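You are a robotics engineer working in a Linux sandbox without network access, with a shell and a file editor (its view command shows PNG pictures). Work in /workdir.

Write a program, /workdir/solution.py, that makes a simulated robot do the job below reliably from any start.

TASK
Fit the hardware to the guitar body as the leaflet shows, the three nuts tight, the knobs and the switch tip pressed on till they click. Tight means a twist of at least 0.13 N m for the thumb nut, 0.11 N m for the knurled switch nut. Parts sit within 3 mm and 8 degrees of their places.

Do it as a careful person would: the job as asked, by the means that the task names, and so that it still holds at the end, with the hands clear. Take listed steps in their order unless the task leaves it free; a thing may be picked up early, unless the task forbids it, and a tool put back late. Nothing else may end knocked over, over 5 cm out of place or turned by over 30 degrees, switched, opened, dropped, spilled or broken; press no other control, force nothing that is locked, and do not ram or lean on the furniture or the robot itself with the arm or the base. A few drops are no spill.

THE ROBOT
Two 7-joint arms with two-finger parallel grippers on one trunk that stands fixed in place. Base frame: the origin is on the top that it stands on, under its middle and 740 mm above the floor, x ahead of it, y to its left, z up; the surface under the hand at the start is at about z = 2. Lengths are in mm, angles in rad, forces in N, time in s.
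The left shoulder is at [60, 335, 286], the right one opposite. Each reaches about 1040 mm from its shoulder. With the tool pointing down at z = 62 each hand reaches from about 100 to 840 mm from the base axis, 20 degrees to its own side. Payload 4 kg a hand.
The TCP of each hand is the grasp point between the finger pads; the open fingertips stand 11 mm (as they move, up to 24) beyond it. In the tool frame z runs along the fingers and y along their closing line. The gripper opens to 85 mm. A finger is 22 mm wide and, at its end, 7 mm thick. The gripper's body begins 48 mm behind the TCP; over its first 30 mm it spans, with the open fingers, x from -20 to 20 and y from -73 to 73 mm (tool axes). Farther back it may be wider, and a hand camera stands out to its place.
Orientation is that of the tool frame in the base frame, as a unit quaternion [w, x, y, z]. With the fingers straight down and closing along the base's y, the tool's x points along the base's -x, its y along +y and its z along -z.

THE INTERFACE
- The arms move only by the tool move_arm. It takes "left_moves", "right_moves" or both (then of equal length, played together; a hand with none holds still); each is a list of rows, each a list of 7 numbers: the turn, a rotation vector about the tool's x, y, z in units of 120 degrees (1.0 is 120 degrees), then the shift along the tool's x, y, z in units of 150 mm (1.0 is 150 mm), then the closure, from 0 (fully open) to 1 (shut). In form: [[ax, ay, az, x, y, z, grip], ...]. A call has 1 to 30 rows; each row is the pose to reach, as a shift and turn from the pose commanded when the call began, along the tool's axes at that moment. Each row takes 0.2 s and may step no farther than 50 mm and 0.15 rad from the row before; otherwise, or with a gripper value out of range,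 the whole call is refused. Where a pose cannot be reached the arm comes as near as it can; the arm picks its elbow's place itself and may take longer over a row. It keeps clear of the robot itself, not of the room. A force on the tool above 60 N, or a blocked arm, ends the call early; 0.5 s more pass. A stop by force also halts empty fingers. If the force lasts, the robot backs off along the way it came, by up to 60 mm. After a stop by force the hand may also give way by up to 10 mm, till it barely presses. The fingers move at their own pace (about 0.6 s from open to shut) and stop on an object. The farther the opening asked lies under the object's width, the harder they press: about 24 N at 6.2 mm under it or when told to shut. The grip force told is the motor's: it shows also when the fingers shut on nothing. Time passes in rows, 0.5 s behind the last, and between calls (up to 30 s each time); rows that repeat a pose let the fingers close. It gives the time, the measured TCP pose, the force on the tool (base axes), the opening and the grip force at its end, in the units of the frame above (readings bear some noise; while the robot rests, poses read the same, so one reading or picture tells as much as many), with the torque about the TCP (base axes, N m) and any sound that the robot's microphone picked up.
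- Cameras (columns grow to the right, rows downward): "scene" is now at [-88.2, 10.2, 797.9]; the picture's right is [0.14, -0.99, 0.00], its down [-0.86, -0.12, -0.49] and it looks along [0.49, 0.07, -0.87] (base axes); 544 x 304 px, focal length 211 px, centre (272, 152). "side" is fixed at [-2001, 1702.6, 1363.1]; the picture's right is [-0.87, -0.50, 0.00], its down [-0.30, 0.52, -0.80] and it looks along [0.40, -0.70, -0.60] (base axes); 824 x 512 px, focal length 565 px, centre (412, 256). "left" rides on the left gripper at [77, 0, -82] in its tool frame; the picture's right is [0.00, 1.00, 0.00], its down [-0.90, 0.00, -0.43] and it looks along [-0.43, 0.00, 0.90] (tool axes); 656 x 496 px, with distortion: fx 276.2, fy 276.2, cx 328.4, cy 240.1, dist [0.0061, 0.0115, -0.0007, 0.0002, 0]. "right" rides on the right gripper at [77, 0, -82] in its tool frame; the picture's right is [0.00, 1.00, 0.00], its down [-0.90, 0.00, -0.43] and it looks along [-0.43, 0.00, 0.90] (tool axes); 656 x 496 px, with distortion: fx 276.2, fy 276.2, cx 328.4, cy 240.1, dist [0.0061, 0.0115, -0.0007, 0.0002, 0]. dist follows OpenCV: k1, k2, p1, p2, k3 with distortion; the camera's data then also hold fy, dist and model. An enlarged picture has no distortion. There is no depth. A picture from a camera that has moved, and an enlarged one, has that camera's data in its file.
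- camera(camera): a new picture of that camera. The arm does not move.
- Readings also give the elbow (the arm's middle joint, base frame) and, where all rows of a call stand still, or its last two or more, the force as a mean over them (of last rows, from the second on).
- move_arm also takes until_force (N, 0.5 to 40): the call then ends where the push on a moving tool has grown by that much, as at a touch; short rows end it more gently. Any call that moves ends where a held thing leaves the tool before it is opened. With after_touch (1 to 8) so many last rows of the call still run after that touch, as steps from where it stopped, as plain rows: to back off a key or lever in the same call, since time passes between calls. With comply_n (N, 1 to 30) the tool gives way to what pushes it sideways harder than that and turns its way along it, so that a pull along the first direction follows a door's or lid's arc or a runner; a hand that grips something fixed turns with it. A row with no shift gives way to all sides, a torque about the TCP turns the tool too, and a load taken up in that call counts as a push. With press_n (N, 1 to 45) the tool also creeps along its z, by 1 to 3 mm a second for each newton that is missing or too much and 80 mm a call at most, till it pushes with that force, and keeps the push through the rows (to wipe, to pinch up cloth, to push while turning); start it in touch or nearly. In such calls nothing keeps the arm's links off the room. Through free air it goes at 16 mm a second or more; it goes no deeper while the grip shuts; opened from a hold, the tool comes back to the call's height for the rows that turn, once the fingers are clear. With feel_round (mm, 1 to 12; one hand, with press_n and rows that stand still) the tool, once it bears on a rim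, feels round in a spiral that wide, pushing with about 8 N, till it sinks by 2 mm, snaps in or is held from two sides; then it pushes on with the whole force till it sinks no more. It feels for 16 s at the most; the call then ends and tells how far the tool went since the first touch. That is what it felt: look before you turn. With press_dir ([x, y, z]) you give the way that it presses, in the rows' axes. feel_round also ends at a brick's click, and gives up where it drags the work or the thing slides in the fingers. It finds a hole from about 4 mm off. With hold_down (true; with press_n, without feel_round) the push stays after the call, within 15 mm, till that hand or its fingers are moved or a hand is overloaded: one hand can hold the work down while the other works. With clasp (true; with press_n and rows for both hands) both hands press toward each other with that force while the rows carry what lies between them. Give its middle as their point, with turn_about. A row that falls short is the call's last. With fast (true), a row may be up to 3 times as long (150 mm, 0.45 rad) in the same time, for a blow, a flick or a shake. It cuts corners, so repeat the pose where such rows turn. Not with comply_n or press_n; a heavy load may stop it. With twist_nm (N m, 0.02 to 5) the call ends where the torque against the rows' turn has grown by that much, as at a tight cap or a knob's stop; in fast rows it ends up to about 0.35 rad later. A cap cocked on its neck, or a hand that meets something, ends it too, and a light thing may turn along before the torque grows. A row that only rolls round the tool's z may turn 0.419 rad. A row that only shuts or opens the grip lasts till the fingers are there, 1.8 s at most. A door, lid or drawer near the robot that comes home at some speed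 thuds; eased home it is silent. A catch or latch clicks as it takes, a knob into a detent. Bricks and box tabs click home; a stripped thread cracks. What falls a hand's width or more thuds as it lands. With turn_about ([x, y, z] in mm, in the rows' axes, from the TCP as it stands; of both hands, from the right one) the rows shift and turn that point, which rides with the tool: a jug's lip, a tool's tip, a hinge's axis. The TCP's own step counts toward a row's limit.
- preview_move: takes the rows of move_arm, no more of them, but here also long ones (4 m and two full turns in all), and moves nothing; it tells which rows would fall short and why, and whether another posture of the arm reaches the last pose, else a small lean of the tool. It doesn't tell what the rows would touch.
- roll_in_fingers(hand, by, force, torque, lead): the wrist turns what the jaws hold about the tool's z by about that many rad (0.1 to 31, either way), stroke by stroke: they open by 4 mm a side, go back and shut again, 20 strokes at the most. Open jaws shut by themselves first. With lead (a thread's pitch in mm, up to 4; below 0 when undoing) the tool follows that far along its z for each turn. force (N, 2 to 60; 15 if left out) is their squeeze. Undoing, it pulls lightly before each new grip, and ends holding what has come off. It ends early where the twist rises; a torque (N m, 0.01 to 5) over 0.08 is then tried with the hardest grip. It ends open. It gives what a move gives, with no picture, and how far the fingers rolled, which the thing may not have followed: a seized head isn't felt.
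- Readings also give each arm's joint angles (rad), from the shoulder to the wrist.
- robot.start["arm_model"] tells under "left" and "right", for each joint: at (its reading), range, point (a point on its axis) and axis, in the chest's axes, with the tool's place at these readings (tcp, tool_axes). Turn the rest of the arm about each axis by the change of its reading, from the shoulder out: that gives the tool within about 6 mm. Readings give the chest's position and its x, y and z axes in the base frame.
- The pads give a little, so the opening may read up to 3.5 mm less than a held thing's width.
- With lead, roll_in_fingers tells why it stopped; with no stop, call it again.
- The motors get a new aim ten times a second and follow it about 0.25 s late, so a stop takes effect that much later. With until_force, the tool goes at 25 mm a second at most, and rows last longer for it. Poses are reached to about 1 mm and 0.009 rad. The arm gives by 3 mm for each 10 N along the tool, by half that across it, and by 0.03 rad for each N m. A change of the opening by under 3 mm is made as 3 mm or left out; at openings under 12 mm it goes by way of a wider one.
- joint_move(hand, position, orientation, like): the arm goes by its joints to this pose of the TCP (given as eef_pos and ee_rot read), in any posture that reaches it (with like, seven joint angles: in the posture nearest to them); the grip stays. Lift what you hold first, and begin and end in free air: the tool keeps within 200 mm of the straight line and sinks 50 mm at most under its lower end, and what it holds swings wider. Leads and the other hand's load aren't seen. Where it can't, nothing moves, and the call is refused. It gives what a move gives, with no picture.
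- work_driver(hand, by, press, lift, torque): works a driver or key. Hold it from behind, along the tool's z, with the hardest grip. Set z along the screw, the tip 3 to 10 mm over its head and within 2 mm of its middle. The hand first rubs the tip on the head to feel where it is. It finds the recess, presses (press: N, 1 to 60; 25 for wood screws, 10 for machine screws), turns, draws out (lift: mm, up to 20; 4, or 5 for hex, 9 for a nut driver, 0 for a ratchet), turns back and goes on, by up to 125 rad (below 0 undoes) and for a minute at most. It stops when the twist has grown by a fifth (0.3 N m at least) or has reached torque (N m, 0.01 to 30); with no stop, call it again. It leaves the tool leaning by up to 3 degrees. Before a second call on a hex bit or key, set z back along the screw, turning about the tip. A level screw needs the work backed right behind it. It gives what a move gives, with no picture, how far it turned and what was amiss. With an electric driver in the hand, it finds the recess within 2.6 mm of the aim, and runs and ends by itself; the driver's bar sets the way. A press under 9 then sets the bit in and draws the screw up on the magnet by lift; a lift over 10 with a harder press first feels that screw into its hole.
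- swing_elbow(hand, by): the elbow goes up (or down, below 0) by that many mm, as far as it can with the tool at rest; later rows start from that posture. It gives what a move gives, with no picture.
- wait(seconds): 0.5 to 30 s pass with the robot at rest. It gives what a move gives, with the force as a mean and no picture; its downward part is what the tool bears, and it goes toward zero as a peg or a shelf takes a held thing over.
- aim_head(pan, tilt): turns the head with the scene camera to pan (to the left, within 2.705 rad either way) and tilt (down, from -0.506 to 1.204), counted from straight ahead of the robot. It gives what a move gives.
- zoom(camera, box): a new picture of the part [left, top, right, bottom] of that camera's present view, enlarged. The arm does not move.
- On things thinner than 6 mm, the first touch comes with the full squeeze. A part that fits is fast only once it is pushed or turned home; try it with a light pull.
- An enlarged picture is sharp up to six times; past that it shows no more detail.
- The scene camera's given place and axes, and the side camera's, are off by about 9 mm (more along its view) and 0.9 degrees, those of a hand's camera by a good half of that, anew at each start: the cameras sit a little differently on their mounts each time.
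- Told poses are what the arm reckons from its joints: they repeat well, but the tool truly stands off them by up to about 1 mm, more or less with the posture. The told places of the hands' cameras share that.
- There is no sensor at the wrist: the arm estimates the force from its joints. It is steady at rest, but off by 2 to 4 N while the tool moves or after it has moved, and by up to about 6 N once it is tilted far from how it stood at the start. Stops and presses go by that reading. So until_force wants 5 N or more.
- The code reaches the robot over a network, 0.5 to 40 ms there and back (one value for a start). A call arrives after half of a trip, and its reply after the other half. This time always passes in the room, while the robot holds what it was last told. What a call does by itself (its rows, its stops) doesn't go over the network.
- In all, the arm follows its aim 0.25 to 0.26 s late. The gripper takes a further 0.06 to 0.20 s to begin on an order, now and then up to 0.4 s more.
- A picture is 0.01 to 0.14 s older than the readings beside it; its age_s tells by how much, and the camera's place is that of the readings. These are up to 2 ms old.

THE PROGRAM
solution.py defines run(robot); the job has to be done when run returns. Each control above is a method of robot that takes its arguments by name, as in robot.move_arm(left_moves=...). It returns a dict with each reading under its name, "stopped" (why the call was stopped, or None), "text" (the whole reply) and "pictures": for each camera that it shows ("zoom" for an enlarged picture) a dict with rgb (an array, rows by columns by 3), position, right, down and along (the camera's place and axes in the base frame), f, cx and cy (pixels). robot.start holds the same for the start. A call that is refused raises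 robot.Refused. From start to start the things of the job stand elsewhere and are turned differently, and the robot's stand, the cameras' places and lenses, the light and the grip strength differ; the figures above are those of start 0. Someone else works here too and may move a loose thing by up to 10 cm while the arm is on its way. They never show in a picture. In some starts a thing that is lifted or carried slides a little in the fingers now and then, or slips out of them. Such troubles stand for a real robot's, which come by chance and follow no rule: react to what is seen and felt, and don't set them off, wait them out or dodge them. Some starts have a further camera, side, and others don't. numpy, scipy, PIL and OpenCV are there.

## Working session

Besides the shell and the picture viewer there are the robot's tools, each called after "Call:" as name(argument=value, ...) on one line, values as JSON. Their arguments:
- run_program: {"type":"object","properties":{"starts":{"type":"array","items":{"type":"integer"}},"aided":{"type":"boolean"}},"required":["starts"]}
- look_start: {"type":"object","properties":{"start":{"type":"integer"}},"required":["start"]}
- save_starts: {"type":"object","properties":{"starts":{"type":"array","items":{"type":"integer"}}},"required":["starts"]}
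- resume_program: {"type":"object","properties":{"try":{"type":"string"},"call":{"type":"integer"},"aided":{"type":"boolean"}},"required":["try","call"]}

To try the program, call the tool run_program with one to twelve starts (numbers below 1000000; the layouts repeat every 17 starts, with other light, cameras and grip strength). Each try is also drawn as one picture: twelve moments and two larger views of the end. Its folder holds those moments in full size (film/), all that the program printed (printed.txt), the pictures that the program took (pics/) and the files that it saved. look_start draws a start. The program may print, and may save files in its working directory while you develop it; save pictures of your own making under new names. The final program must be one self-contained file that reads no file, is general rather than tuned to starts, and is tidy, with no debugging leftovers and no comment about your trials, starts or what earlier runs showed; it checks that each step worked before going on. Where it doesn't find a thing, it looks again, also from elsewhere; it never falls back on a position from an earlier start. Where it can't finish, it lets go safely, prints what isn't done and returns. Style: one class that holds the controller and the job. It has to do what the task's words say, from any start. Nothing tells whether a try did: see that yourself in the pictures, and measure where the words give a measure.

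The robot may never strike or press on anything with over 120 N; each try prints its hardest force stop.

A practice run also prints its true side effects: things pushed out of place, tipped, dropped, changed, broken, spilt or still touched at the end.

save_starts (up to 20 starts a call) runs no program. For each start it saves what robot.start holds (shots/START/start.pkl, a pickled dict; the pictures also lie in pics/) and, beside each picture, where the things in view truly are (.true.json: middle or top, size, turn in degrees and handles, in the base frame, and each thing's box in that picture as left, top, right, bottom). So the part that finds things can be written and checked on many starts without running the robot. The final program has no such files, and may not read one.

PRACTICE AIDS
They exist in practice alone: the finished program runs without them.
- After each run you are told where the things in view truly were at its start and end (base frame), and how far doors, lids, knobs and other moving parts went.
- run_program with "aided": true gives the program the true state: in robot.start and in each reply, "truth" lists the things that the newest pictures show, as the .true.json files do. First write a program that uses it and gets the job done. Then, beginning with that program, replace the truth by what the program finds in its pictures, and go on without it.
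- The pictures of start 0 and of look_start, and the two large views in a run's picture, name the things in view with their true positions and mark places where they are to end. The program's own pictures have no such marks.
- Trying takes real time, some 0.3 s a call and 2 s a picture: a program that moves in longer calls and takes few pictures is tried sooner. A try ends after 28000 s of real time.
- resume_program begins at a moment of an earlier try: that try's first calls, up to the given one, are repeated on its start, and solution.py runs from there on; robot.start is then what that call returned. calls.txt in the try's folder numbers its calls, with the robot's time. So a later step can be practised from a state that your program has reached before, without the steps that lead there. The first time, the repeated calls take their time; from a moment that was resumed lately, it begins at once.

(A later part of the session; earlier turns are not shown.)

```bash
cd /workdir/dev; cat src/30_init.py src/40_arm.py src/50_views.py
```

```text
class GuitarFitter:
    """The controller of the two arms and the job that they do.

    A step that goes wrong raises RuntimeError, and is then begun again from what the cameras show.
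    """

    def __init__(self, robot):
        self.robot = robot
        self.state = robot.start
        self.random = np.random.default_rng(0)
        chest = np.array(robot.start["chest position"])
        axes = {hand: np.array(robot.start["arm_model"][hand]["point"]) for hand in HANDS}
        self.shoulder = {hand: chest + [*axes[hand][0, :2], axes[hand][1, 2]] for hand in HANDS}
        self.bias = {hand: np.zeros(3) for hand in HANDS}
        self.aim = {hand: self.reading(hand) for hand in HANDS}
        self.mount = dict.fromkeys(HANDS, CAMERA_MOUNT)
        self.closure = dict.fromkeys(HANDS, 0.0)
        self.held = dict.fromkeys(HANDS)
        self.parked = dict.fromkeys(HANDS, False)
        self.unreached = {hand: [] for hand in HANDS}
        self.woods = {hand: [] for hand in HANDS}

        self.places = map_places()
        self.column_distance = np.min([self.distances(foot) for foot in (*self.shoulder.values(), HEAD_POLE)], 0)
        self.body = self.leaflet = self.station = self.last_seen = self.placed = None
        self.boards, self.loose, self.done, self.unsure, self.bumps, self.doubted = [], [], [], [], [], []
        self.work_area = self.marked = np.zeros(MAP_SHAPE, bool)
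        self.clutter = np.select([self.places[..., 0] > 720, self.places[..., 0] > 450], [2000, 280], 120)
        self.setbacks, self.detours, self.clicked = 0, 0, False
        self.draw_heights()

    # ------------------------------------------------------------------ arms

    def reading(self, hand):
        """The pose of the tool, as last read."""
        w, x, y, z = self.state[hand + "_ee_rot"]
        rotation = Rotation.from_quat([x, y, z, w]).as_matrix()
        return frame(rotation, np.array(self.state[hand + "_eef_pos"]) + self.bias[hand])

    def opening(self, hand):
        return self.state[hand + "_grip_width"]

    def rows(self, hand, poses, turns=rotvec):
        """The argument by which the robot is told a series of poses."""
        steps = np.linalg.inv(self.aim[hand]) @ np.array(poses)
        rows = np.c_[turns(steps) / np.radians(120), steps[:, :3, 3] / 150, np.full(len(steps), self.closure[hand])]
        return {hand + "_moves": rows.tolist()}

    def intend(self, hand, opening):
        """Sets the opening that the next rows ask for, if one is given."""
        if opening is not None:
            self.closure[hand] = float(np.clip(1 - opening / FULL_OPENING, 0, 1))

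    def play(self, hand, poses, opening=None, **options):
        """Runs the tool through the poses; tells whether nothing stopped it."""
        self.intend(hand, opening)
        for first in range(0, len(poses), 30):
            chunk = poses[first:first + 30]
            self.state = self.robot.move_arm(**self.rows(hand, chunk), **options)
            self.aim[hand] = self.reading(hand) if self.state["stopped"] else chunk[-1]
            self.clicked |= "snap" in self.state.get("heard", "")
            self.check_hold(hand)
            if self.state["stopped"]:
                return False
        return True

    def check_hold(self, hand):
        part = self.held[hand]
        if part and self.opening(hand) < max(part.width - 5, 1):
            self.last_seen = self.reading(hand)[:3, 3]
            self.let_go(hand, part.width + 2 * RELEASE_GAP)
            raise RuntimeError("it slipped out of the fingers")

    def line(self, hand, goal, opening=None, step=20.0, rest=0, **options):
        """Moves the tool straight to a pose and lets it rest there for some rows."""
        poses = self.steps([self.aim[hand], goal], step) + [goal] * rest
        return self.play(hand, poses, opening, **options)

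    def set_fingers(self, hand, opening):
        self.play(hand, [self.aim[hand]] * 2, opening)

    def settle(self, hand):
        """Lets the arm come to rest in free air, where its pose equals its aim."""
        self.state = self.robot.wait(seconds=1.2)
        self.aim[hand] = self.reading(hand)

    @staticmethod
    def steps(corners, step, angle=0.13):
        """Poses along straight lines through the corners, short enough for rows."""
        poses = []
        for start, goal in zip(corners, corners[1:]):
            shift = goal[:3, 3] - start[:3, 3]
            spin = rotvec(goal[:3, :3] @ start[:3, :3].T)
            count = int(np.ceil(max(np.linalg.norm(shift) / step, np.linalg.norm(spin) / angle, 1e-3)))
            share = np.arange(1, count + 1)[:, None] / count
            poses += list(frame(turn(share * spin) @ start[:3, :3], start[:3, 3] + share * shift))
        return poses

    def wrist(self, hand, poses):
        """The wrist's place, counted from the shoulder."""
        return poses[..., :3, 3] - WRIST_TO_TCP * poses[..., :3, 2] - self.shoulder[hand]

    def posture(self, hand, poses):
        """With the elbow up: the wrist's distance from the shoulder, and the angle at which the upper arm rises."""
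        wrist = self.wrist(hand, poses)
        span = np.linalg.norm(wrist, axis=-1)
        cosine = (UPPER_ARM ** 2 + span ** 2 - FOREARM ** 2) / (2 * UPPER_ARM * span)
        return span, np.arcsin(wrist[..., 2] / span) + np.arccos(np.clip(cosine, -1, 1))

    def strain(self, hand, poses):
        """How awkward tool poses are for an arm, more so near any that it failed to reach; inf if out of reach."""
        wrist, (span, rise) = self.wrist(hand, poses), self.posture(hand, poses)
        outward = unit(wrist * [1, 1, 0])
        forearm = unit(wrist - UPPER_ARM * (np.cos(rise)[..., None] * outward + np.sin(rise)[..., None] * UP))
        side = np.cross(UP, outward)
        along, aside, under = (np.sum(poses[..., :3, 2] * axis, -1)
                               for axis in (forearm, side, np.cross(side, forearm)))
        bend = np.arccos(np.clip(along, -1, 1))
        twist = np.arctan(aside / np.where(np.abs(under) < 1e-6, 1e-6, under))
        hinge = np.cos(twist)[..., None] * side - np.sin(twist)[..., None] * np.cross(side, forearm)
        roll = np.abs(np.arctan2(np.sum(poses[..., :3, 0] * hinge, -1), -np.sum(poses[..., :3, 1] * hinge, -1)))
        bearing = np.abs(np.arctan2(wrist[..., 1], wrist[..., 0]))
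        cost = (np.maximum(0, 330 - span) / 50) ** 2 + (np.maximum(0, span - 640) / 50) ** 2
        cost += 0.1 * roll + (np.maximum(0, roll - 2.2) / 0.5) ** 2 + (np.maximum(0, bend - 1.6) / 0.3) ** 2
        cost += twist ** 2 + (np.maximum(0, 0.4 - bend) / 0.25) ** 2 + (np.maximum(0, bearing - 1.5) / 0.4) ** 2
        cost += (np.maximum(0, rise - 1.3) / 0.15) ** 2
        failures = sum((np.linalg.norm(wrist - self.wrist(hand, pose), axis=-1) < 90)
                       * (3 + 4 * (poses[..., :3, 0] @ pose[:3, 0] > 0.7)) for pose in self.unreached[hand][-8:])
        feasible = (span > REACH[0]) & (span < REACH[1]) & (rise < STEEPEST_ARM) & (bend < 1.95) & (roll < 3.0)
        return np.where(feasible & (bearing < 2.2) & (failures < 14), cost + failures, np.inf)

    def polar(self, hand, pose):
        """A pose as bearing and radius of the wrist, height of the TCP, lean and roll."""
        wrist = self.wrist(hand, pose)
        bearing = np.arctan2(wrist[1], wrist[0])
        axes = turn(-bearing * UP) @ pose[:3, :3]
        lean = swing(-UP, axes[:, 2])
        across = turn(-lean) @ axes[:, 0]
        return np.array([bearing, np.hypot(*wrist[:2]), pose[2, 3], *lean[:2], np.arctan2(across[1], across[0])])

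    def from_polar(self, hand, polar):
        """The reverse of polar; the tool leans about its TCP where the wrist would be out of reach."""
        bearing, radius, height, *lean, roll = polar
        axes = turn(bearing * UP) @ turn([*lean, 0]) @ turn(roll * UP) @ TOOL_DOWN
        outward = np.array([np.cos(bearing), np.sin(bearing), 0])
        place = self.shoulder[hand] + radius * outward + WRIST_TO_TCP * axes[:, 2]
        extra = np.array(sorted(np.arange(-0.6, 0.61, 0.02), key=abs))
        poses = frame(turn(extra[:, None] * np.cross(UP, outward)) @ axes, [*place[:2], height])
        span, rise = self.posture(hand, poses)
        return poses[np.argmin(np.abs(span - np.clip(span, REACH[0] - 4, REACH[1] + 4))
                               + 100 * np.maximum(0, rise - STEEPEST_ARM - 0.02))]

    def routes(self, hand, goal):
        """Ways to a pose, the shortest first: straight if it is near, else up, round the shoulder and down."""
        start, end = self.polar(hand, self.aim[hand]), self.polar(hand, goal)
        wound = self.state[hand + "_joint angles"][6] * (-1 if hand == "left" else 1)
        start[5] = wound + wrap(start[5] - wound)
        if np.abs((end - start) / [0.3, 120, 150, 0.3, 0.3, 1]).max() < 1:
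            yield [goal]
        for radius, level in product((np.inf, 450), (0, 130, 170, 220, 280, 350)):
            corners = np.array([start, start, end, end])
            corners[1:3, 1:3] = np.clip(corners[1:3, 1:3], [0, level], [radius, np.inf])
            yield [self.from_polar(hand, a + (b - a) * share) for a, b in zip(corners, corners[1:])
                   for share in np.linspace(0, 1, 1 + int(np.ceil(np.abs((b - a) / ROUTE_STEP).max())))[1:]] + [goal]

    def shortfall(self, hand, poses):
        """By how much a route fails to keep its distance from things; toward its ends it may come nearer."""
        path = np.array([self.aim[hand], *self.steps([self.aim[hand]] + poses, 10.0)])
        room = heights_over(self.wide, path, self.outline(hand, FULL_OPENING * (1 - self.closure[hand])))
        needed = ROUTE_ROOM
        for end in (0, -1):
            distance = np.linalg.norm(path[:, :3, 3] - path[end, :3, 3], axis=1, keepdims=True)
            needed = np.minimum(needed, np.minimum(room[end], max(room[end].min(), 0)) - 1 + 0.3 * distance)
        return (needed - room).max()

    def route(self, hand, goal):
        """Rows along the first way to a pose that is clear, or else along the clearest."""
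        tried = []
        for corners in self.routes(hand, goal):
            poses = self.steps([self.aim[hand]] + corners, 40.0)
            tried.append((self.shortfall(hand, poses), poses))
            if tried[-1][0] <= 0:
                break
        return min(tried, key=lambda pair: pair[0])[1]

    def passable(self, hand, poses):
        """Tells whether a route meets nothing, and asks the robot whether the arm can follow it."""
        some = poses[::-int(np.ceil(len(poses) / 30))][::-1]
        return (self.shortfall(hand, poses) < ROUTE_ROOM + 5
                and "fall short" not in self.robot.preview_move(**self.rows(hand, some, winding))["text"])

    def swivel(self, hand):
        """How far the elbow has wandered from its place above the forearm."""
        return abs(self.state[hand + "_joint angles"][2])

    def arrived(self, hand, goal):
        miss = np.linalg.inv(goal) @ self.reading(hand)
        return np.linalg.norm(miss[:3, 3]) < 3 and np.linalg.norm(rotvec(miss)) < 0.025

    def fly(self, hand, goal, opening=None):
        """Tries to take the tool through free air to a pose, with the other hand out of the way."""
        other = HANDS[1 - HANDS.index(hand)]
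        if not self.parked[other]:
            self.park(other)
        self.intend(hand, opening)
        poses = self.route(hand, goal)
        if (self.swivel(hand) > 1 and len(poses) > 6 and not self.held[hand]) or not self.passable(hand, poses):
            self.unwind(hand, np.clip(self.polar(hand, goal)[0], -PARKING_BEARING, PARKING_BEARING))
            self.parked[hand], poses = False, self.route(hand, goal)
            if not self.passable(hand, poses):
                self.unreached[hand].append(goal)
                return False
        self.parked[hand] = False
        for _ in range(2):
            self.follow(hand, poses + [goal] * 4)
            if self.arrived(hand, goal):
                return True
            self.settle(hand)
            poses = self.route(hand, goal)
        self.unreached[hand].append(goal)
        return False

    def follow(self, hand, poses):
        if not self.play(hand, poses):
            self.bumps.append(carry(self.aim[hand], finger_points(self.opening(hand), 0)))
            self.line(hand, shifted(self.aim[hand], 40 * UP))
            self.draw_heights()
            raise RuntimeError("the hand met something on its way")

    def travel(self, hand, goal, opening=None):
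        if not self.fly(hand, goal, opening):
            raise RuntimeError("the arm cannot get there")

    def unwind(self, hand, bearing):
        """Takes the hand high up at a bearing from its shoulder, and the arm into its plain posture."""
        pose = self.from_polar(hand, [bearing, 460, 340, 0, 0, 0])
        self.follow(hand, self.route(hand, pose) + [pose] * 3)
        if self.swivel(hand) > 0.35 or not self.arrived(hand, pose):
            x, y, z, w = Rotation.from_matrix(pose[:3, :3]).as_quat()
            with suppress(self.robot.Refused):
                self.robot.joint_move(hand=hand, position=pose[:3, 3].tolist(), orientation=[w, x, y, z],
                                      like=[-bearing if hand == "left" else bearing, 0.38, 0, 1.25, 0, 1.5, 0])
            self.settle(hand)
            self.check_hold(hand)

    def park(self, hand):
        """Takes a hand out to its own side, clear of the other one."""
        self.unwind(hand, PARKING_BEARING if hand == "left" else -PARKING_BEARING)
        self.parked[hand] = True

    # ------------------------------------------------------------- obstacles

    def draw_heights(self, without=None):
        """Draws the height maps of all things but one: a tight one for the fingers, a wide one for the rest."""
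        heights = np.kron(self.clutter.astype(np.float32), np.ones((MAP_CELL, MAP_CELL), np.float32))
        for centre in (*self.shoulder.values(), HEAD_POLE):
            cv2.circle(heights, tuple(int(index) for index in cells(centre)[::-1]), 60, 330, -1)
        for board in self.boards:
            top = area(carry(board, BOARD_CORNERS))
            heights[top] = np.maximum(heights[top], BOARD_SIZE[2])
        things = [carry(part.pose, part.kind.skin) for part in self.loose if part is not without] + self.bumps
        if self.body is not None:
            heights[area(carry(self.body, BODY_OUTLINE * 1.01))] = self.body[2, 3]
            things += [carry(self.body @ step.home, step.kind.skin) for step in self.done]
            things += [carry(self.body @ place, solid.rims[0]) for solid, place in SOCKETS]
        for points in things:
            np.maximum.at(heights, cells(points), points[:, 2].astype(np.float32))
        self.tight, self.wide = (cv2.dilate(heights, np.ones((side, side), np.uint8)) for side in (3, 17))

    def clearance(self, poses, width, gap):
        """By how much the hand could sink from these poses, its fingers a gap from a part of that width."""
        return np.minimum(height_over(self.tight, poses, finger_points(width, gap)) - FINGER_ROOM,
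                          height_over(self.wide, poses, hand_points(width + 2 * gap)) - HAND_ROOM)

    def outline(self, hand, opening):
        """Points in the tool frame on the hand with what it holds, or else on the empty hand at an opening."""
        part = self.held[hand]
        opening = part.width if part else opening
        between = within(part.grip, part.kind.skin[::12]) if part else finger_points(min(opening, 20), 0)
        return np.vstack([finger_points(opening, 0), hand_points(opening), between])

    # --------------------------------------------------------------- cameras

    def picture(self, hand, box):
        """An enlarged picture of a box in a hand camera's view; the arm is at rest in free air."""
        view = view_of(self.robot.zoom(camera=hand, box=[float(edge) for edge in box])["pictures"]["zoom"])
        self.aim[hand] = view.tool = view.eye @ np.linalg.inv(CAMERA_MOUNT)
        self.bias[hand] = view.tool[:3, 3] - self.state[hand + "_eef_pos"]
        view.eye, view.hand, view.opening = view.tool @ self.mount[hand], hand, self.opening(hand)
        view.woods = self.woods[hand]
        return view

    def look(self, hand, point, radius):
        """A picture from where the hand stands, just wide enough for a ball round the point."""
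        lens = self.robot.start["pictures"][hand]
        height, width = lens["rgb"].shape[:2]
        x, y, depth = within(self.reading(hand) @ self.mount[hand], point)
        half = np.clip(lens["f"] * radius * np.sqrt(x * x + y * y + depth * depth) / depth ** 2,
                       height / 12, height / 2.1) * np.array([width / height, 1])
        middle = np.clip(lens["f"] * np.array([x, y]) / depth + [lens["cx"], lens["cy"]], half, [width, height] - half)
        return self.picture(hand, [*(middle - half), *(middle + half)])

    def calibrate(self, hand):
        """Finds how a camera sits on its hand, from its pictures of the finger pads."""
        def edges(view, _):
            return pad_edges(view.opening)

        side, fits = 1 if hand == "left" else -1, []
        for bearing, lean in ((0.2, -0.5), (0.7, -0.3), (-0.5, -0.1)):
            self.travel(hand, self.from_polar(hand, [side * bearing, 400, 330, 0, lean, 0]), FULL_OPENING)
            views = [self.picture(hand, box) for box in PAD_BOXES[:-1]]
            self.play(hand, [self.aim[hand]] * 8, 30)
            views.append(self.picture(hand, PAD_BOXES[-1]))
            for view in views:
                view.eye = CAMERA_MOUNT
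            across = np.arange(-13, 13.1, 0.7)
            poses = search(views, frame(origin=np.arange(-15, 15.1, 1.5)[:, None] * CAMERA_MOUNT[:3, 2]),
                           grid(across, across, [0]) @ CAMERA_MOUNT[:3, :3].T, edges, np.zeros(3), 1.0)
            for pose in poses[:2]:
                pose = fit(views, pose, edges, np.zeros(3), [9, 9, 9, 0.012, 0.012, 0.012],
                           [1.5, 1, 0.7, 0.5, 0.35, 0.25, 0.2, 0.15])
                fits.append((np.divide(*edge_support(views, pose, edges, 0.15)), pose))
            share, pose = max(fits, key=lambda pair: pair[0])
            if share > 0.62:
                break
        self.mount[hand] = np.linalg.inv(pose) @ CAMERA_MOUNT
        self.set_fingers(hand, FULL_OPENING)

    def viewpoint(self, hand, point, distance, wish, taken):
        """The cost and the pose of the tool for seeing a point from near a direction, and from none taken before."""
        outward = unit((point - self.shoulder[hand]) * [1, 1, 0])
        roll, lean, sway = grid(np.arange(18) * np.pi / 9, np.arange(-0.6, 0.91, 0.15), [-0.3, 0, 0.3]).T
        tilt = -lean[:, None] * np.cross(UP, outward) + sway[:, None] * outward
        axes = np.array([self.aim[hand][:3, :3], *(turn(tilt) @ turn(roll[:, None] * UP) @ TOOL_DOWN)])
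        lines = unit(SIGHT_LINES[:3] if self.held[hand] else SIGHT_LINES)
        attitude, line, spare = grid(range(len(axes)), range(len(lines)), [0, 50, 120]).astype(int).T
        effort = np.linalg.norm(rotvec(axes @ axes[0].T), axis=1)[attitude]
        directions = -(axes[attitude] @ lines[line, :, None])[..., 0]
        eyes = point + (distance + spare)[:, None] * directions
        poses = frame(axes[attitude], eyes - axes[attitude] @ CAMERA_MOUNT[:3, 3])
        cost = self.strain(hand, poses) + 8 * angle_between(directions, unit(wish)) ** 2 + spare / 50
        cost += tilt_of(poses) ** 2 + (1.5 if self.held[hand] else 0.5) * effort
        cost += 0.3 * self.setbacks * self.random.random(len(axes))[attitude]
        for direction in taken:
            cost += 40 * np.maximum(0, 0.55 - angle_between(directions, direction)) ** 2
        order = np.argsort(cost)[:np.isfinite(cost).sum()]
        for first in range(0, len(order), 300):
            some = order[first:first + 300]
            sight = point + 12 * UP + np.arange(30, distance, 10)[:, None, None] * directions[some]
            some = some[(sight[..., 2] > self.wide[cells(sight)]).all(0) | (first > 2000)]
            some = some[height_over(self.wide, poses[some], self.outline(hand, FULL_OPENING)) > 18]
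            if len(some):
                return cost[some[0]], poses[some[0]]
        return np.inf, None

    def views_of(self, point, radius, distance, wishes, hands=HANDS):
        """Pictures of a ball round the point, one from near each direction, by the hand that is better placed."""
        if len(hands) > 1:
            hands = sorted(hands, key=lambda hand: self.viewpoint(hand, point, distance, np.mean(wishes, 0), [])[0]
                           + 0.7 * self.parked[hand])
        views, taken = [], []
        for hand, _ in product(hands, range(len(wishes) + 2)):
            pose = self.viewpoint(hand, point, distance, wishes[len(views)], taken)[1]
            if pose is not None:
                taken.append(unit((pose @ CAMERA_MOUNT)[:3, 3] - point))
                if self.fly(hand, pose, None if self.held[hand] else FULL_OPENING):
                    views.append(self.look(hand, point, radius))
            if len(views) == len(wishes):
                break
        return views

    def stereo(self, point, radius, hands=HANDS):
        """Two close-ups of a ball round the point."""
        aside = self.aim[hands[0]][:3, 1] if self.held[hands[0]] else np.array([0.0, 1.0, 0.0])
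        views = self.views_of(point, radius, 185, [UP + 0.3 * aside, UP - 0.3 * aside], hands)
        if len(views) < 2:
            raise RuntimeError("no hand can look at the place")
        return views
```

```bash
cd /workdir/dev; cat src/60_bench.py src/70_plans.py
```

```text
    # ------------------------------------------------------------- the bench

    def overview(self):
        """Roughly where the body lies, as the head's camera sees it."""
        views = []
        for hand in HANDS:
            self.park(hand)
        for pan in (-0.7, 0.0, 0.7):
            self.robot.aim_head(pan=pan, tilt=1.0)
            views.append(view_of(self.robot.camera(camera="scene")["pictures"]["scene"]))
        ahead = (np.abs(self.places[..., 0] - 350) < 250) & (np.abs(self.places[..., 1]) < 850)
        return self.match_body(views, ahead, 15)[:3, 3]

    @staticmethod
    def match_body(views, allowed, degrees):
        contrast, pose = best_match(chart(views, BODY_HEIGHT)["teal"], outline_points(BODY_OUTLINE),
                                    np.radians(np.arange(0, 360, degrees)), 20, allowed)
        if contrast < 0.2:
            raise RuntimeError("the body is not to be seen")
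        return shifted(pose, BODY_HEIGHT * UP)

    @staticmethod
    def match_leaflet(paper, allowed):
        """The leaflet's pose, from the strip along its foot that has paper on it and none before it."""
        front = np.clip(paper - np.roll(cv2.blur(paper, (1, 7)), 11, axis=0), 0, 1)
        strip = grid(np.arange(0, 14, 2), np.arange(-LEAFLET_HALF_WIDTH, LEAFLET_HALF_WIDTH + 1, 2), [0])
        contrast, pose = best_match(front, strip, np.radians(np.arange(-10, 11)), 14, allowed)
        if contrast < 0.3:
            raise RuntimeError("the leaflet is not to be seen")
        return pose

    def survey(self, middle):
        """Pictures from high up that cover the bench on both sides of a point."""
        views, wish = [], UP + 0.12 * min(self.setbacks, 3) * unit(self.random.normal(size=3) * [1, 1, 0])
        for row, offset in enumerate(range(-500, 501, 200)):
            for x in (500, 215) if row % 2 else (215, 500):
                views += self.views_of(np.array([x, middle[1] + offset, 10.0]), 175, 400, [wish])
        for view in views:
            self.woods[view.hand] += filter(None, [wood_of(view, 0.4)])
        return views

    def distances(self, point):
        return np.linalg.norm(self.places[..., :2] - point[:2], axis=2)

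    def find_bench(self):
        """Finds the body, the leaflet, the boards and the loose parts; the station is where the leaflet first stands."""
        middle = self.overview() if self.body is None else self.station - [180, 0, 0]
        views = self.survey(middle)
        body = self.match_body(views, self.distances(middle) < 260, 4)
        maps = chart(views, 16.0)
        beside = ~area(carry(body, BODY_OUTLINE), MAP_CELL)
        behind = beside & (self.distances(body[:3, 3]) < 480) & (self.places[..., 0] > body[0, 3] + 100)
        self.leaflet = self.match_leaflet(maps["paper"], behind)
        if self.station is None:
            self.station = self.leaflet[:3, 3]
        self.body, self.boards, self.loose, self.bumps = body, [], [], []
        self.map_bench(maps)
        self.draw_heights()
        closer = self.find_boards(maps["brown"], beside & self.work_area)
        self.measure_body(body, views)
        self.take_stock(views + closer, 8)

    def map_bench(self, maps):
        """Marks out where parts may lie, and how high the leaflet, the wall and the things of other jobs stand."""
        behind, along, _ = np.moveaxis(within(self.leaflet, self.places), -1, 0)
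        depth, aside, _ = np.moveaxis(self.places - self.station, -1, 0)
        leaflet = (behind > -6) & (np.abs(along) < LEAFLET_HALF_WIDTH + 8)
        outside = np.abs(aside) > WORK_HALF_WIDTH
        self.marked = cv2.morphologyEx(maps["sharp"], cv2.MORPH_OPEN, np.ones((3, 3), np.uint8)) > 0.45
        self.clutter = np.select(
            [depth > WALL_DISTANCE, leaflet, (np.abs(aside) > WORK_HALF_WIDTH + 120) & (depth > -25),
             outside & (~maps["seen"] | grown(maps["foreign"] > 0.6, 2)), outside & grown(maps["sharp"] > 0.45, 2)],
            [2000, LEAFLET_HEIGHT * ramp(behind, -6, LEAFLET_HALF_DEPTH - 6) + 5, LEAFLET_HEIGHT, CLUTTER_HEIGHT, 25])
        self.work_area = (np.abs(aside) < WORK_HALF_WIDTH + 25) & (depth < WALL_DISTANCE - 30) & ~leaflet
        self.work_area &= (aside < WORK_HALF_WIDTH) & (self.places[..., 0] > 30) & (self.column_distance > 60)

    def find_boards(self, brown, allowed):
        """Finds the two boards that parts lie on by their colour; returns the closer views they are measured in."""
        closer = []
        for _ in range(2):
            contrast, guess = best_match(brown, outline_points(BOARD_CORNERS), np.radians(range(-30, 31, 3)), 12, allowed)
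            if contrast < 0.15:
                break
            allowed = allowed & (self.distances(guess[:3, 3]) > 200)
            views = self.views_of(guess[:3, 3] + BOARD_SIZE[2] * UP, 175, 320, [UP + [0.25, 0, 0], UP - [0.25, 0, 0]])
            poses = search(views, guess @ frame(turn(np.radians(range(-5, 6))[:, None] * UP)),
                           grid(range(-30, 31, 2), range(-30, 31, 2), [0]), board_edges, np.zeros(3), 2.5)
            fits = [fit(views, pose, board_edges, np.zeros(3), [5, 5, 1e-3, 1e-4, 1e-4, 0.03], [5, 3, 2, 1, 0.7])
                    for pose in [guess, *poses[:3]]]
            self.boards.append(max(fits, key=lambda board: edge_support(views, board, board_edges, 0.6)[0]))
            closer += views
        self.draw_heights()
        return closer

    def measure_body(self, body, views, hands=HANDS):
        """Refines a rough pose of the body, first in the views that it was found in, then in close-ups."""
        edges, across = body_edges(self.done, np.zeros(3), 200), np.arange(-14, 15, 2)
        body = fit(views, body, edges, np.zeros(3), [5, 5, 1, 1e-4, 1e-4, 0.03], [6, 4, 2.5, 1.5, 1])
        views = [view for x in (-65, 85) for view in self.stereo(carry(body, [x, 0, 0]), 115, hands)]
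        edges = body_edges(self.done, np.zeros(3), 200)
        body = search(views, body @ frame(turn(np.radians(range(-5, 6))[:, None] * UP)), grid(across, across, [0]),
                      edges, np.zeros(3), 2.0)[0]
        body = fit(views, body, edges, np.zeros(3), [3, 3, 2, 1e-4, 1e-4, 0.02], [3, 2, 1.2, 0.7, 0.5])
        if np.divide(*edge_support(views, body, edges, 0.5)) < 0.4:
            raise RuntimeError("the body is not where it seemed to be")
        self.body = body
        self.draw_heights()

    def track_body(self, hand):
        """Finds and measures the body again, since it may have been pushed."""
        views = self.views_of(carry(self.body, [20, 0, 0]), 280, 420, [UP], [hand])
        self.measure_body(self.match_body(views, self.distances(self.body[:3, 3]) < 160, 4), views, [hand])

    # ----------------------------------------------------------- loose parts

    def sure_parts(self):
        return [part for part in self.loose if part.share > SURELY]

    def missing(self, kind):
        return kind.count - sum(thing.kind is kind for thing in self.sure_parts() + self.done)

    def take_stock(self, views, misses):
        """Examines the likeliest spots in the views till each kind is complete or too many showed nothing."""
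        levels = cv2.erode(np.minimum(self.tight[::MAP_CELL, ::MAP_CELL], self.body[2, 3]), disc(12))
        maps = chart(views, cv2.GaussianBlur(cv2.dilate(levels, disc(12)), (0, 0), 3) + 9)
        body = area(carry(self.body, BODY_OUTLINE), MAP_CELL)
        maps["dark"] *= np.where(grown(body, 11) & grown(~body, 5), 0.3, 1).astype(np.float32)
        fixed = [carry(self.body @ place, solid.rims[0]) for solid, place in SOCKETS]
        fixed += [carry(self.body @ step.home, step.kind.skin) for step in self.done]
        for kind in KINDS:
            glare = 0.8 if kind is HUMBUCKER else 0.3
            layer = sum(maps[name] * (1 if name == kind.colour else glare) for name in PART_COLOURS)
            yaws = [0] if kind.round else np.radians(np.arange(0, 180, 12))
            tried, failures = np.zeros(MAP_SHAPE, bool), 0
            while self.missing(kind) > 0 and failures < misses:
                known = covered(np.vstack(fixed + [carry(part.pose, part.kind.skin) for part in self.sure_parts()]), 5)
                contrast, guess = best_match(layer * ~known, kind.skin, yaws, 8, self.work_area & ~known & ~tried)
                if contrast < 0.12:
                    break
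                tried |= covered(carry(guess, np.vstack([share * kind.skin for share in (0, 0.3, 0.6, 1)])), 5)
                failures += self.examine(guess[:3, 3], kind, 12 + kind.radius / 4) is None

    def floors(self, point, kind):
        """The heights at which a part near the point may rest."""
        body = area(carry(self.body, BODY_OUTLINE))[cells(point + grid([-1, 0, 1], [-1, 0, 1], [0]) * kind.radius)]
        levels = list(self.body[2, 3] + np.arange(-14, 22, 7)) if body.any() else []
        return levels + ([] if body.all() else [0, BOARD_SIZE[2] - 0.5] + [PEG_SHOULDER] * (kind is SWITCH_RING))

    def examine(self, point, kind, doubt):
        """Measures the part within the doubt of a point, likely one of this kind, and notes it among the loose."""
        rivals = [other for other in KINDS if (other.colour, other.round) == (kind.colour, kind.round)]
        point = np.array([*point[:2], np.median(self.floors(point, kind)) + 6])
        radius = max(other.radius for other in rivals) + doubt + 6
        views = self.views_of(point, radius, 185, [UP + [0, 0.3, 0], UP - [0, 0.3, 0]])
        if len(views) < 2:
            return None
        part = find_pose(views, kind, point, self.floors(point, kind), doubt)
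        if part.share < 0.65:
            part = likeliest([part] + [find_pose(views, other, point, self.floors(point, other), doubt)
                                       for other in rivals if other is not kind])
        if part.share > PERHAPS and (part.share < SURELY or part.pose[2, 2] < 0.75):
            point, axis = carry(part.pose, part.kind.middle), part.pose[:3, 2] * (-1 if kind.round else 1)
            wish = UP + 0.7 * unit(axis * [1, 1, 0] + [1e-3, 0, 0])
            views += self.views_of(point, part.kind.radius + 14, 185, [wish], [views[0].hand])
            part = find_pose(views, part.kind, point, [carry(part.pose, part.kind.hull)[:, 2].min()], 6)
        if part.share < PROBABLY or (kind.round and not has_colour(views, part.kind, part.pose)):
            return None
        behind, along, _ = within(self.leaflet, carry(part.pose, part.kind.middle))
        return None if behind > -3 and abs(along) < LEAFLET_HALF_WIDTH else self.note(part)

    def note(self, part):
        """Adds a part to the loose ones, in place of any that was thought to lie there."""
        middle = carry(part.pose, part.kind.middle)
        if part.kind.round:
            part.pose = squared(part.pose)
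        if any(np.linalg.norm(middle - point) < 8 for point in self.doubted):
            part.share = min(part.share, SURELY - 0.01)
        if part.kind is SWITCH_RING and abs(middle[2] - PEG_SHOULDER) < 4:
            self.bumps.append(grid(np.arange(-6, 7), np.arange(-6, 7), [PEG_HEIGHT]) + middle * [1, 1, 0])
        self.loose = [other for other in self.loose
                      if np.linalg.norm(carry(other.pose, other.kind.middle) - middle) > 8] + [part]
        around = covered(carry(part.pose, part.kind.skin), 14)
        self.marked = self.marked & ~around
        outside = np.abs(self.places[..., 1] - self.station[1]) > WORK_HALF_WIDTH
        self.clutter[around & outside & (self.clutter <= CLUTTER_HEIGHT)] = 0
        self.draw_heights()
        return part

    def forget(self, part):
        self.loose = [other for other in self.loose if other is not part]
        self.last_seen = part.pose[:3, 3]
        self.draw_heights()

    def loose_parts(self, kind):
        """The known loose parts of a kind; if there is none, it is sought, first near where one was last."""
        def known():
            return [part for part in self.loose if part.kind is kind]

        if self.last_seen is not None:
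            point, self.last_seen = self.last_seen * [1, 1, 0] + 15 * UP, None
            self.take_stock(self.views_of(point, 150, 330, [UP + [0.25, 0, 0], UP - [0.25, 0, 0]]), 3)
        if not known() or (self.setbacks % 3 == 2 and all(part.share < SURELY for part in known())):
            self.take_stock(self.survey(self.station), 8)
        if not known():
            self.find_bench()
        if not known():
            raise RuntimeError("it is nowhere to be seen")
        return known()

    # ----------------------------------------------------------------- plans

    def picking(self, hand, part, hold):
        """For each grip of a hold, the cheapest way to take a part by it: the cost, the tool's pose and the gap."""
        poses = (part.pose @ part.kind.spins)[None] @ hold.grips[:, None]
        skin = carry(part.pose, part.kind.skin)
        sunk = np.clip(self.tight[cells(skin)].min() - skin[:, 2].min(), 0, 1.5) + 3 * (part.kind is SWITCH_RING)
        cost = 0.7 * tilt_of(poses) + tilt_of(poses) ** 2 + 3 * poses[..., 2, 1] ** 2
        cost += self.setbacks * self.random.random(poses.shape[1])
        cost[(tilt_of(poses) > 1.1) | (np.abs(poses[..., 2, 1]) > 0.65)] = np.inf
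        cost[np.isfinite(cost)] += self.strain(hand, poses[np.isfinite(cost)])
        extra, gaps = np.full(cost.shape, np.inf), np.zeros(cost.shape)
        for gap, price in reversed(GRIP_GAPS):
            gap = min(gap, (FULL_OPENING - hold.width) / 2)
            free = np.isfinite(cost) & (np.isfinite(extra) | (gaps == 0).all())
            for distance in (0, 25):
                free[free] = self.clearance(shifted(poses[free], distance * way_out(poses[free]) + sunk * UP),
                                            hold.width, gap) > 0
            extra[free], gaps[free] = price, gap
        free = np.isfinite(extra)
        extra[free] += 0.6 * (height_over(self.wide, poses[free], finger_points(hold.width, 4)) < 0)
        best = np.arange(len(poses)), (cost + extra).argmin(1)
        return (cost + extra)[best], poses[best], gaps[best]

    def fitting(self, hand, step, width, grips, slack=0.0):
        """For each grip, the cheapest way to fit the part from it: the cost, the spin and the height of release."""
        poses = (self.body @ step.home @ step.kind.spins)[None] @ grips[:, None]
        cost = (1 + self.setbacks) * (1.5 * tilt_of(poses) + 1.5 * tilt_of(poses) ** 2)
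        cost[tilt_of(poses) > (0.01 if step.twist else 1.15)] = np.inf
        if step.twist:
            cost[np.hypot(*grips[:, :2, 3].T) > 1.5] = np.inf
        cost[np.isfinite(cost)] += self.strain(hand, poses[np.isfinite(cost)])
        lift = np.zeros(cost.shape)
        lift[np.isfinite(cost)] = -self.clearance(poses[np.isfinite(cost)], width, RELEASE_GAP)
        cost[lift > step.drop + slack + 0.2 * self.setbacks] = np.inf
        lift = np.maximum(0, lift)
        cost += 0.2 * lift
        if step.twist:
            cost = ndimage.maximum_filter1d(cost, 5, axis=1, mode="wrap")
        best = np.arange(len(poses)), cost.argmin(1)
        return cost[best], step.kind.spins[best[1]], lift[best]

    def free_spots(self, kind):
        """Some level spots on the bench and the boards with room round them for a part."""
        heights = self.tight[::MAP_CELL, ::MAP_CELL]
        uneven = (cv2.morphologyEx(heights, cv2.MORPH_GRADIENT, disc(1)) > 1) | (heights > 20) | ~self.work_area
        radius = max(38, kind.radius + 12) / MAP_CELL
        free = ~grown(uneven, radius)
        unmarked = free & ~grown(self.marked, radius / 2)
        spots = (self.places + heights[..., None] * UP)[::8, ::8][(unmarked if unmarked.sum() > 2000 else free)[::8, ::8]]
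        return self.random.permutation(spots)[:100]

    def resting(self, hand, step, width, grip, spots):
        """The cheapest way to set a part down on a spot and later take it on from there: the cost and the tool's pose.

        A round part that lies on its side will be taken at a slant, with the wrist toward its top.
        """
        rest, target = rests(step.kind, width, grip[None])[1][0], (self.body @ step.home)[:3, 3]
        top = (rest @ np.linalg.inv(grip))[:3, 2]
        lying = step.kind.round and abs(top[2]) < 0.5
        retake = frame(turn(np.arctan2(-top[1], -top[0]) * UP) @ turn([0, -0.9 * lying, 0]) @ TOOL_DOWN, 20 * UP)
        floors = frame(headings(12)[:, None], spots)
        later = np.min([self.strain(other, floors @ retake)
                        + self.strain(other, frame(headings(12) @ retake[:3, :3], target)).min() for other in HANDS], 0)
        room = height_over(self.wide, (floors @ retake).reshape(-1, 4, 4), hand_points(width + 12))
        later += 8 * (room.reshape(later.shape) < HAND_ROOM + 3)
        poses = floors @ rest
        cost = self.strain(hand, poses) + np.minimum(later if lying else later.min(0), 12)
        cost += 0.002 * np.linalg.norm(spots - target, axis=1)
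        able = np.isfinite(cost)
        cost[able] += np.where(self.clearance(shifted(poses[able], 2 * UP), width, RELEASE_GAP) > -0.5, 0, np.inf)
        best = np.unravel_index(cost.argmin(), cost.shape)
        return cost[best], poses[best]

    def plan(self, step):
        """The cheapest way to take a loose part: straight to its place, or first to a spot where it lies better.

        There is none if things leave no room for the fingers.
        """
        plans, takes = [], []
        for part in self.loose_parts(step.kind):
            self.draw_heights(without=part)
            for hand, hold in product(HANDS, step.kind.holds):
                cost, poses, gaps = self.picking(hand, part, hold)
                able = np.isfinite(cost)
                if able.any():
                    takes.append(SimpleNamespace(part=part, hand=hand, width=hold.width, grips=hold.grips[able],
                                                 cost=(cost + hold.cost)[able] + 8 * (part.share < SURELY),
                                                 poses=poses[able], gaps=gaps[able]))
                    cost = takes[-1].cost + self.fitting(hand, step, hold.width, takes[-1].grips)[0]
                    plans.append((cost.min() + 0.3 * self.parked[hand], takes[-1], cost.argmin(), True))
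        self.draw_heights()
        detour = 3 + 2 * self.detours
        if min((plan[0] for plan in plans), default=np.inf) > detour + 2:
            spots = self.free_spots(step.kind)
            for take in takes:
                cost, poses = rests(step.kind, take.width, take.grips)
                cost += detour + take.cost
                order = np.argsort(cost)
                for index in order[np.sort(np.unique(tilt_of(poses[order]) // 0.15, return_index=True)[1])[:6]]:
                    plans.append((cost[index] + self.resting(take.hand, step, take.width, take.grips[index], spots)[0],
                                  take, index, False))
        cost, take, index, direct = min(plans, key=lambda plan: plan[0], default=(np.inf, None, 0, False))
        if not np.isfinite(cost):
            return None
        return SimpleNamespace(part=take.part, hand=take.hand, width=take.width, pose=take.poses[index],
                               gap=take.gaps[index], direct=direct, cost=cost)

    def opening_for(self, skin):
        """The shift that takes a part, given by the points of its skin, farthest into the open on its level."""
        level = (np.abs(self.tight[::MAP_CELL, ::MAP_CELL] - skin[:, 2].min()) < 4) & self.work_area
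        level &= self.column_distance > 130
        room = MAP_CELL * (ndimage.distance_transform_edt(level) - ndimage.distance_transform_edt(~level))
        shifts = (headings(16)[:, None, :, 0] * [[15], [25], [40], [60]]).reshape(-1, 3)
        path = skin[::5] + np.linspace(0, 1, 7)[:, None, None, None] * shifts[:, None]
        room = room[cells(path, MAP_CELL)].min(2)
        merit = np.minimum(room[-1], 20) - 0.1 * np.linalg.norm(shifts, axis=1) + 3 * (room.min(0) - room[0])
        return shifts[np.argmax(merit + 2 * self.setbacks * self.random.random(len(shifts)))]

    def touching(self, point, opening=0.0, shift=np.zeros(3), slack=0.0):
        """The hand and its pose with the fingertips at a point, or up to the slack over it, and free to make a shift."""
        lean_x, lean_y, roll, x, y = grid(*[[0, -0.22, 0.22, -0.45, 0.45]] * 2, np.arange(48) * np.pi / 24,
                                          [0, -4, 4, -7.5, 7.5], [0, -3.5, 3.5]).T
        poses = frame(turn(np.c_[lean_x, lean_y, 0 * x]) @ turn(roll[:, None] * UP) @ TOOL_DOWN, point)
        lowest = np.clip(-30 * poses[:, 2, :2], -4, 4)
        poses = poses @ frame(origin=np.c_[np.c_[x, y] - lowest, 0 * x - fingertip(opening)])
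        lift = np.zeros(len(poses))
        for share in (0, 0.5, 1):
            able = lift <= slack
            lift[able] = np.maximum(lift[able], -self.clearance(shifted(poses[able], share * shift), opening, 0))
        poses = shifted(poses, lift[:, None] * UP)
        cost = np.array([self.strain(hand, poses) + 0.7 * self.parked[hand]
                         + 0.5 * np.linalg.norm(rotvec(poses @ np.linalg.inv(self.aim[hand])), axis=1) for hand in HANDS])
        cost += np.where(lift <= slack, lift, np.inf) + 6 * tilt_of(poses) + 0.3 * np.abs(x) + 0.6 * np.abs(y)
        if not np.isfinite(cost.min()):
            raise RuntimeError("there is no room for the fingers")
        hand, index = np.unravel_index(cost.argmin(), cost.shape)
        return HANDS[hand], poses[index]
```

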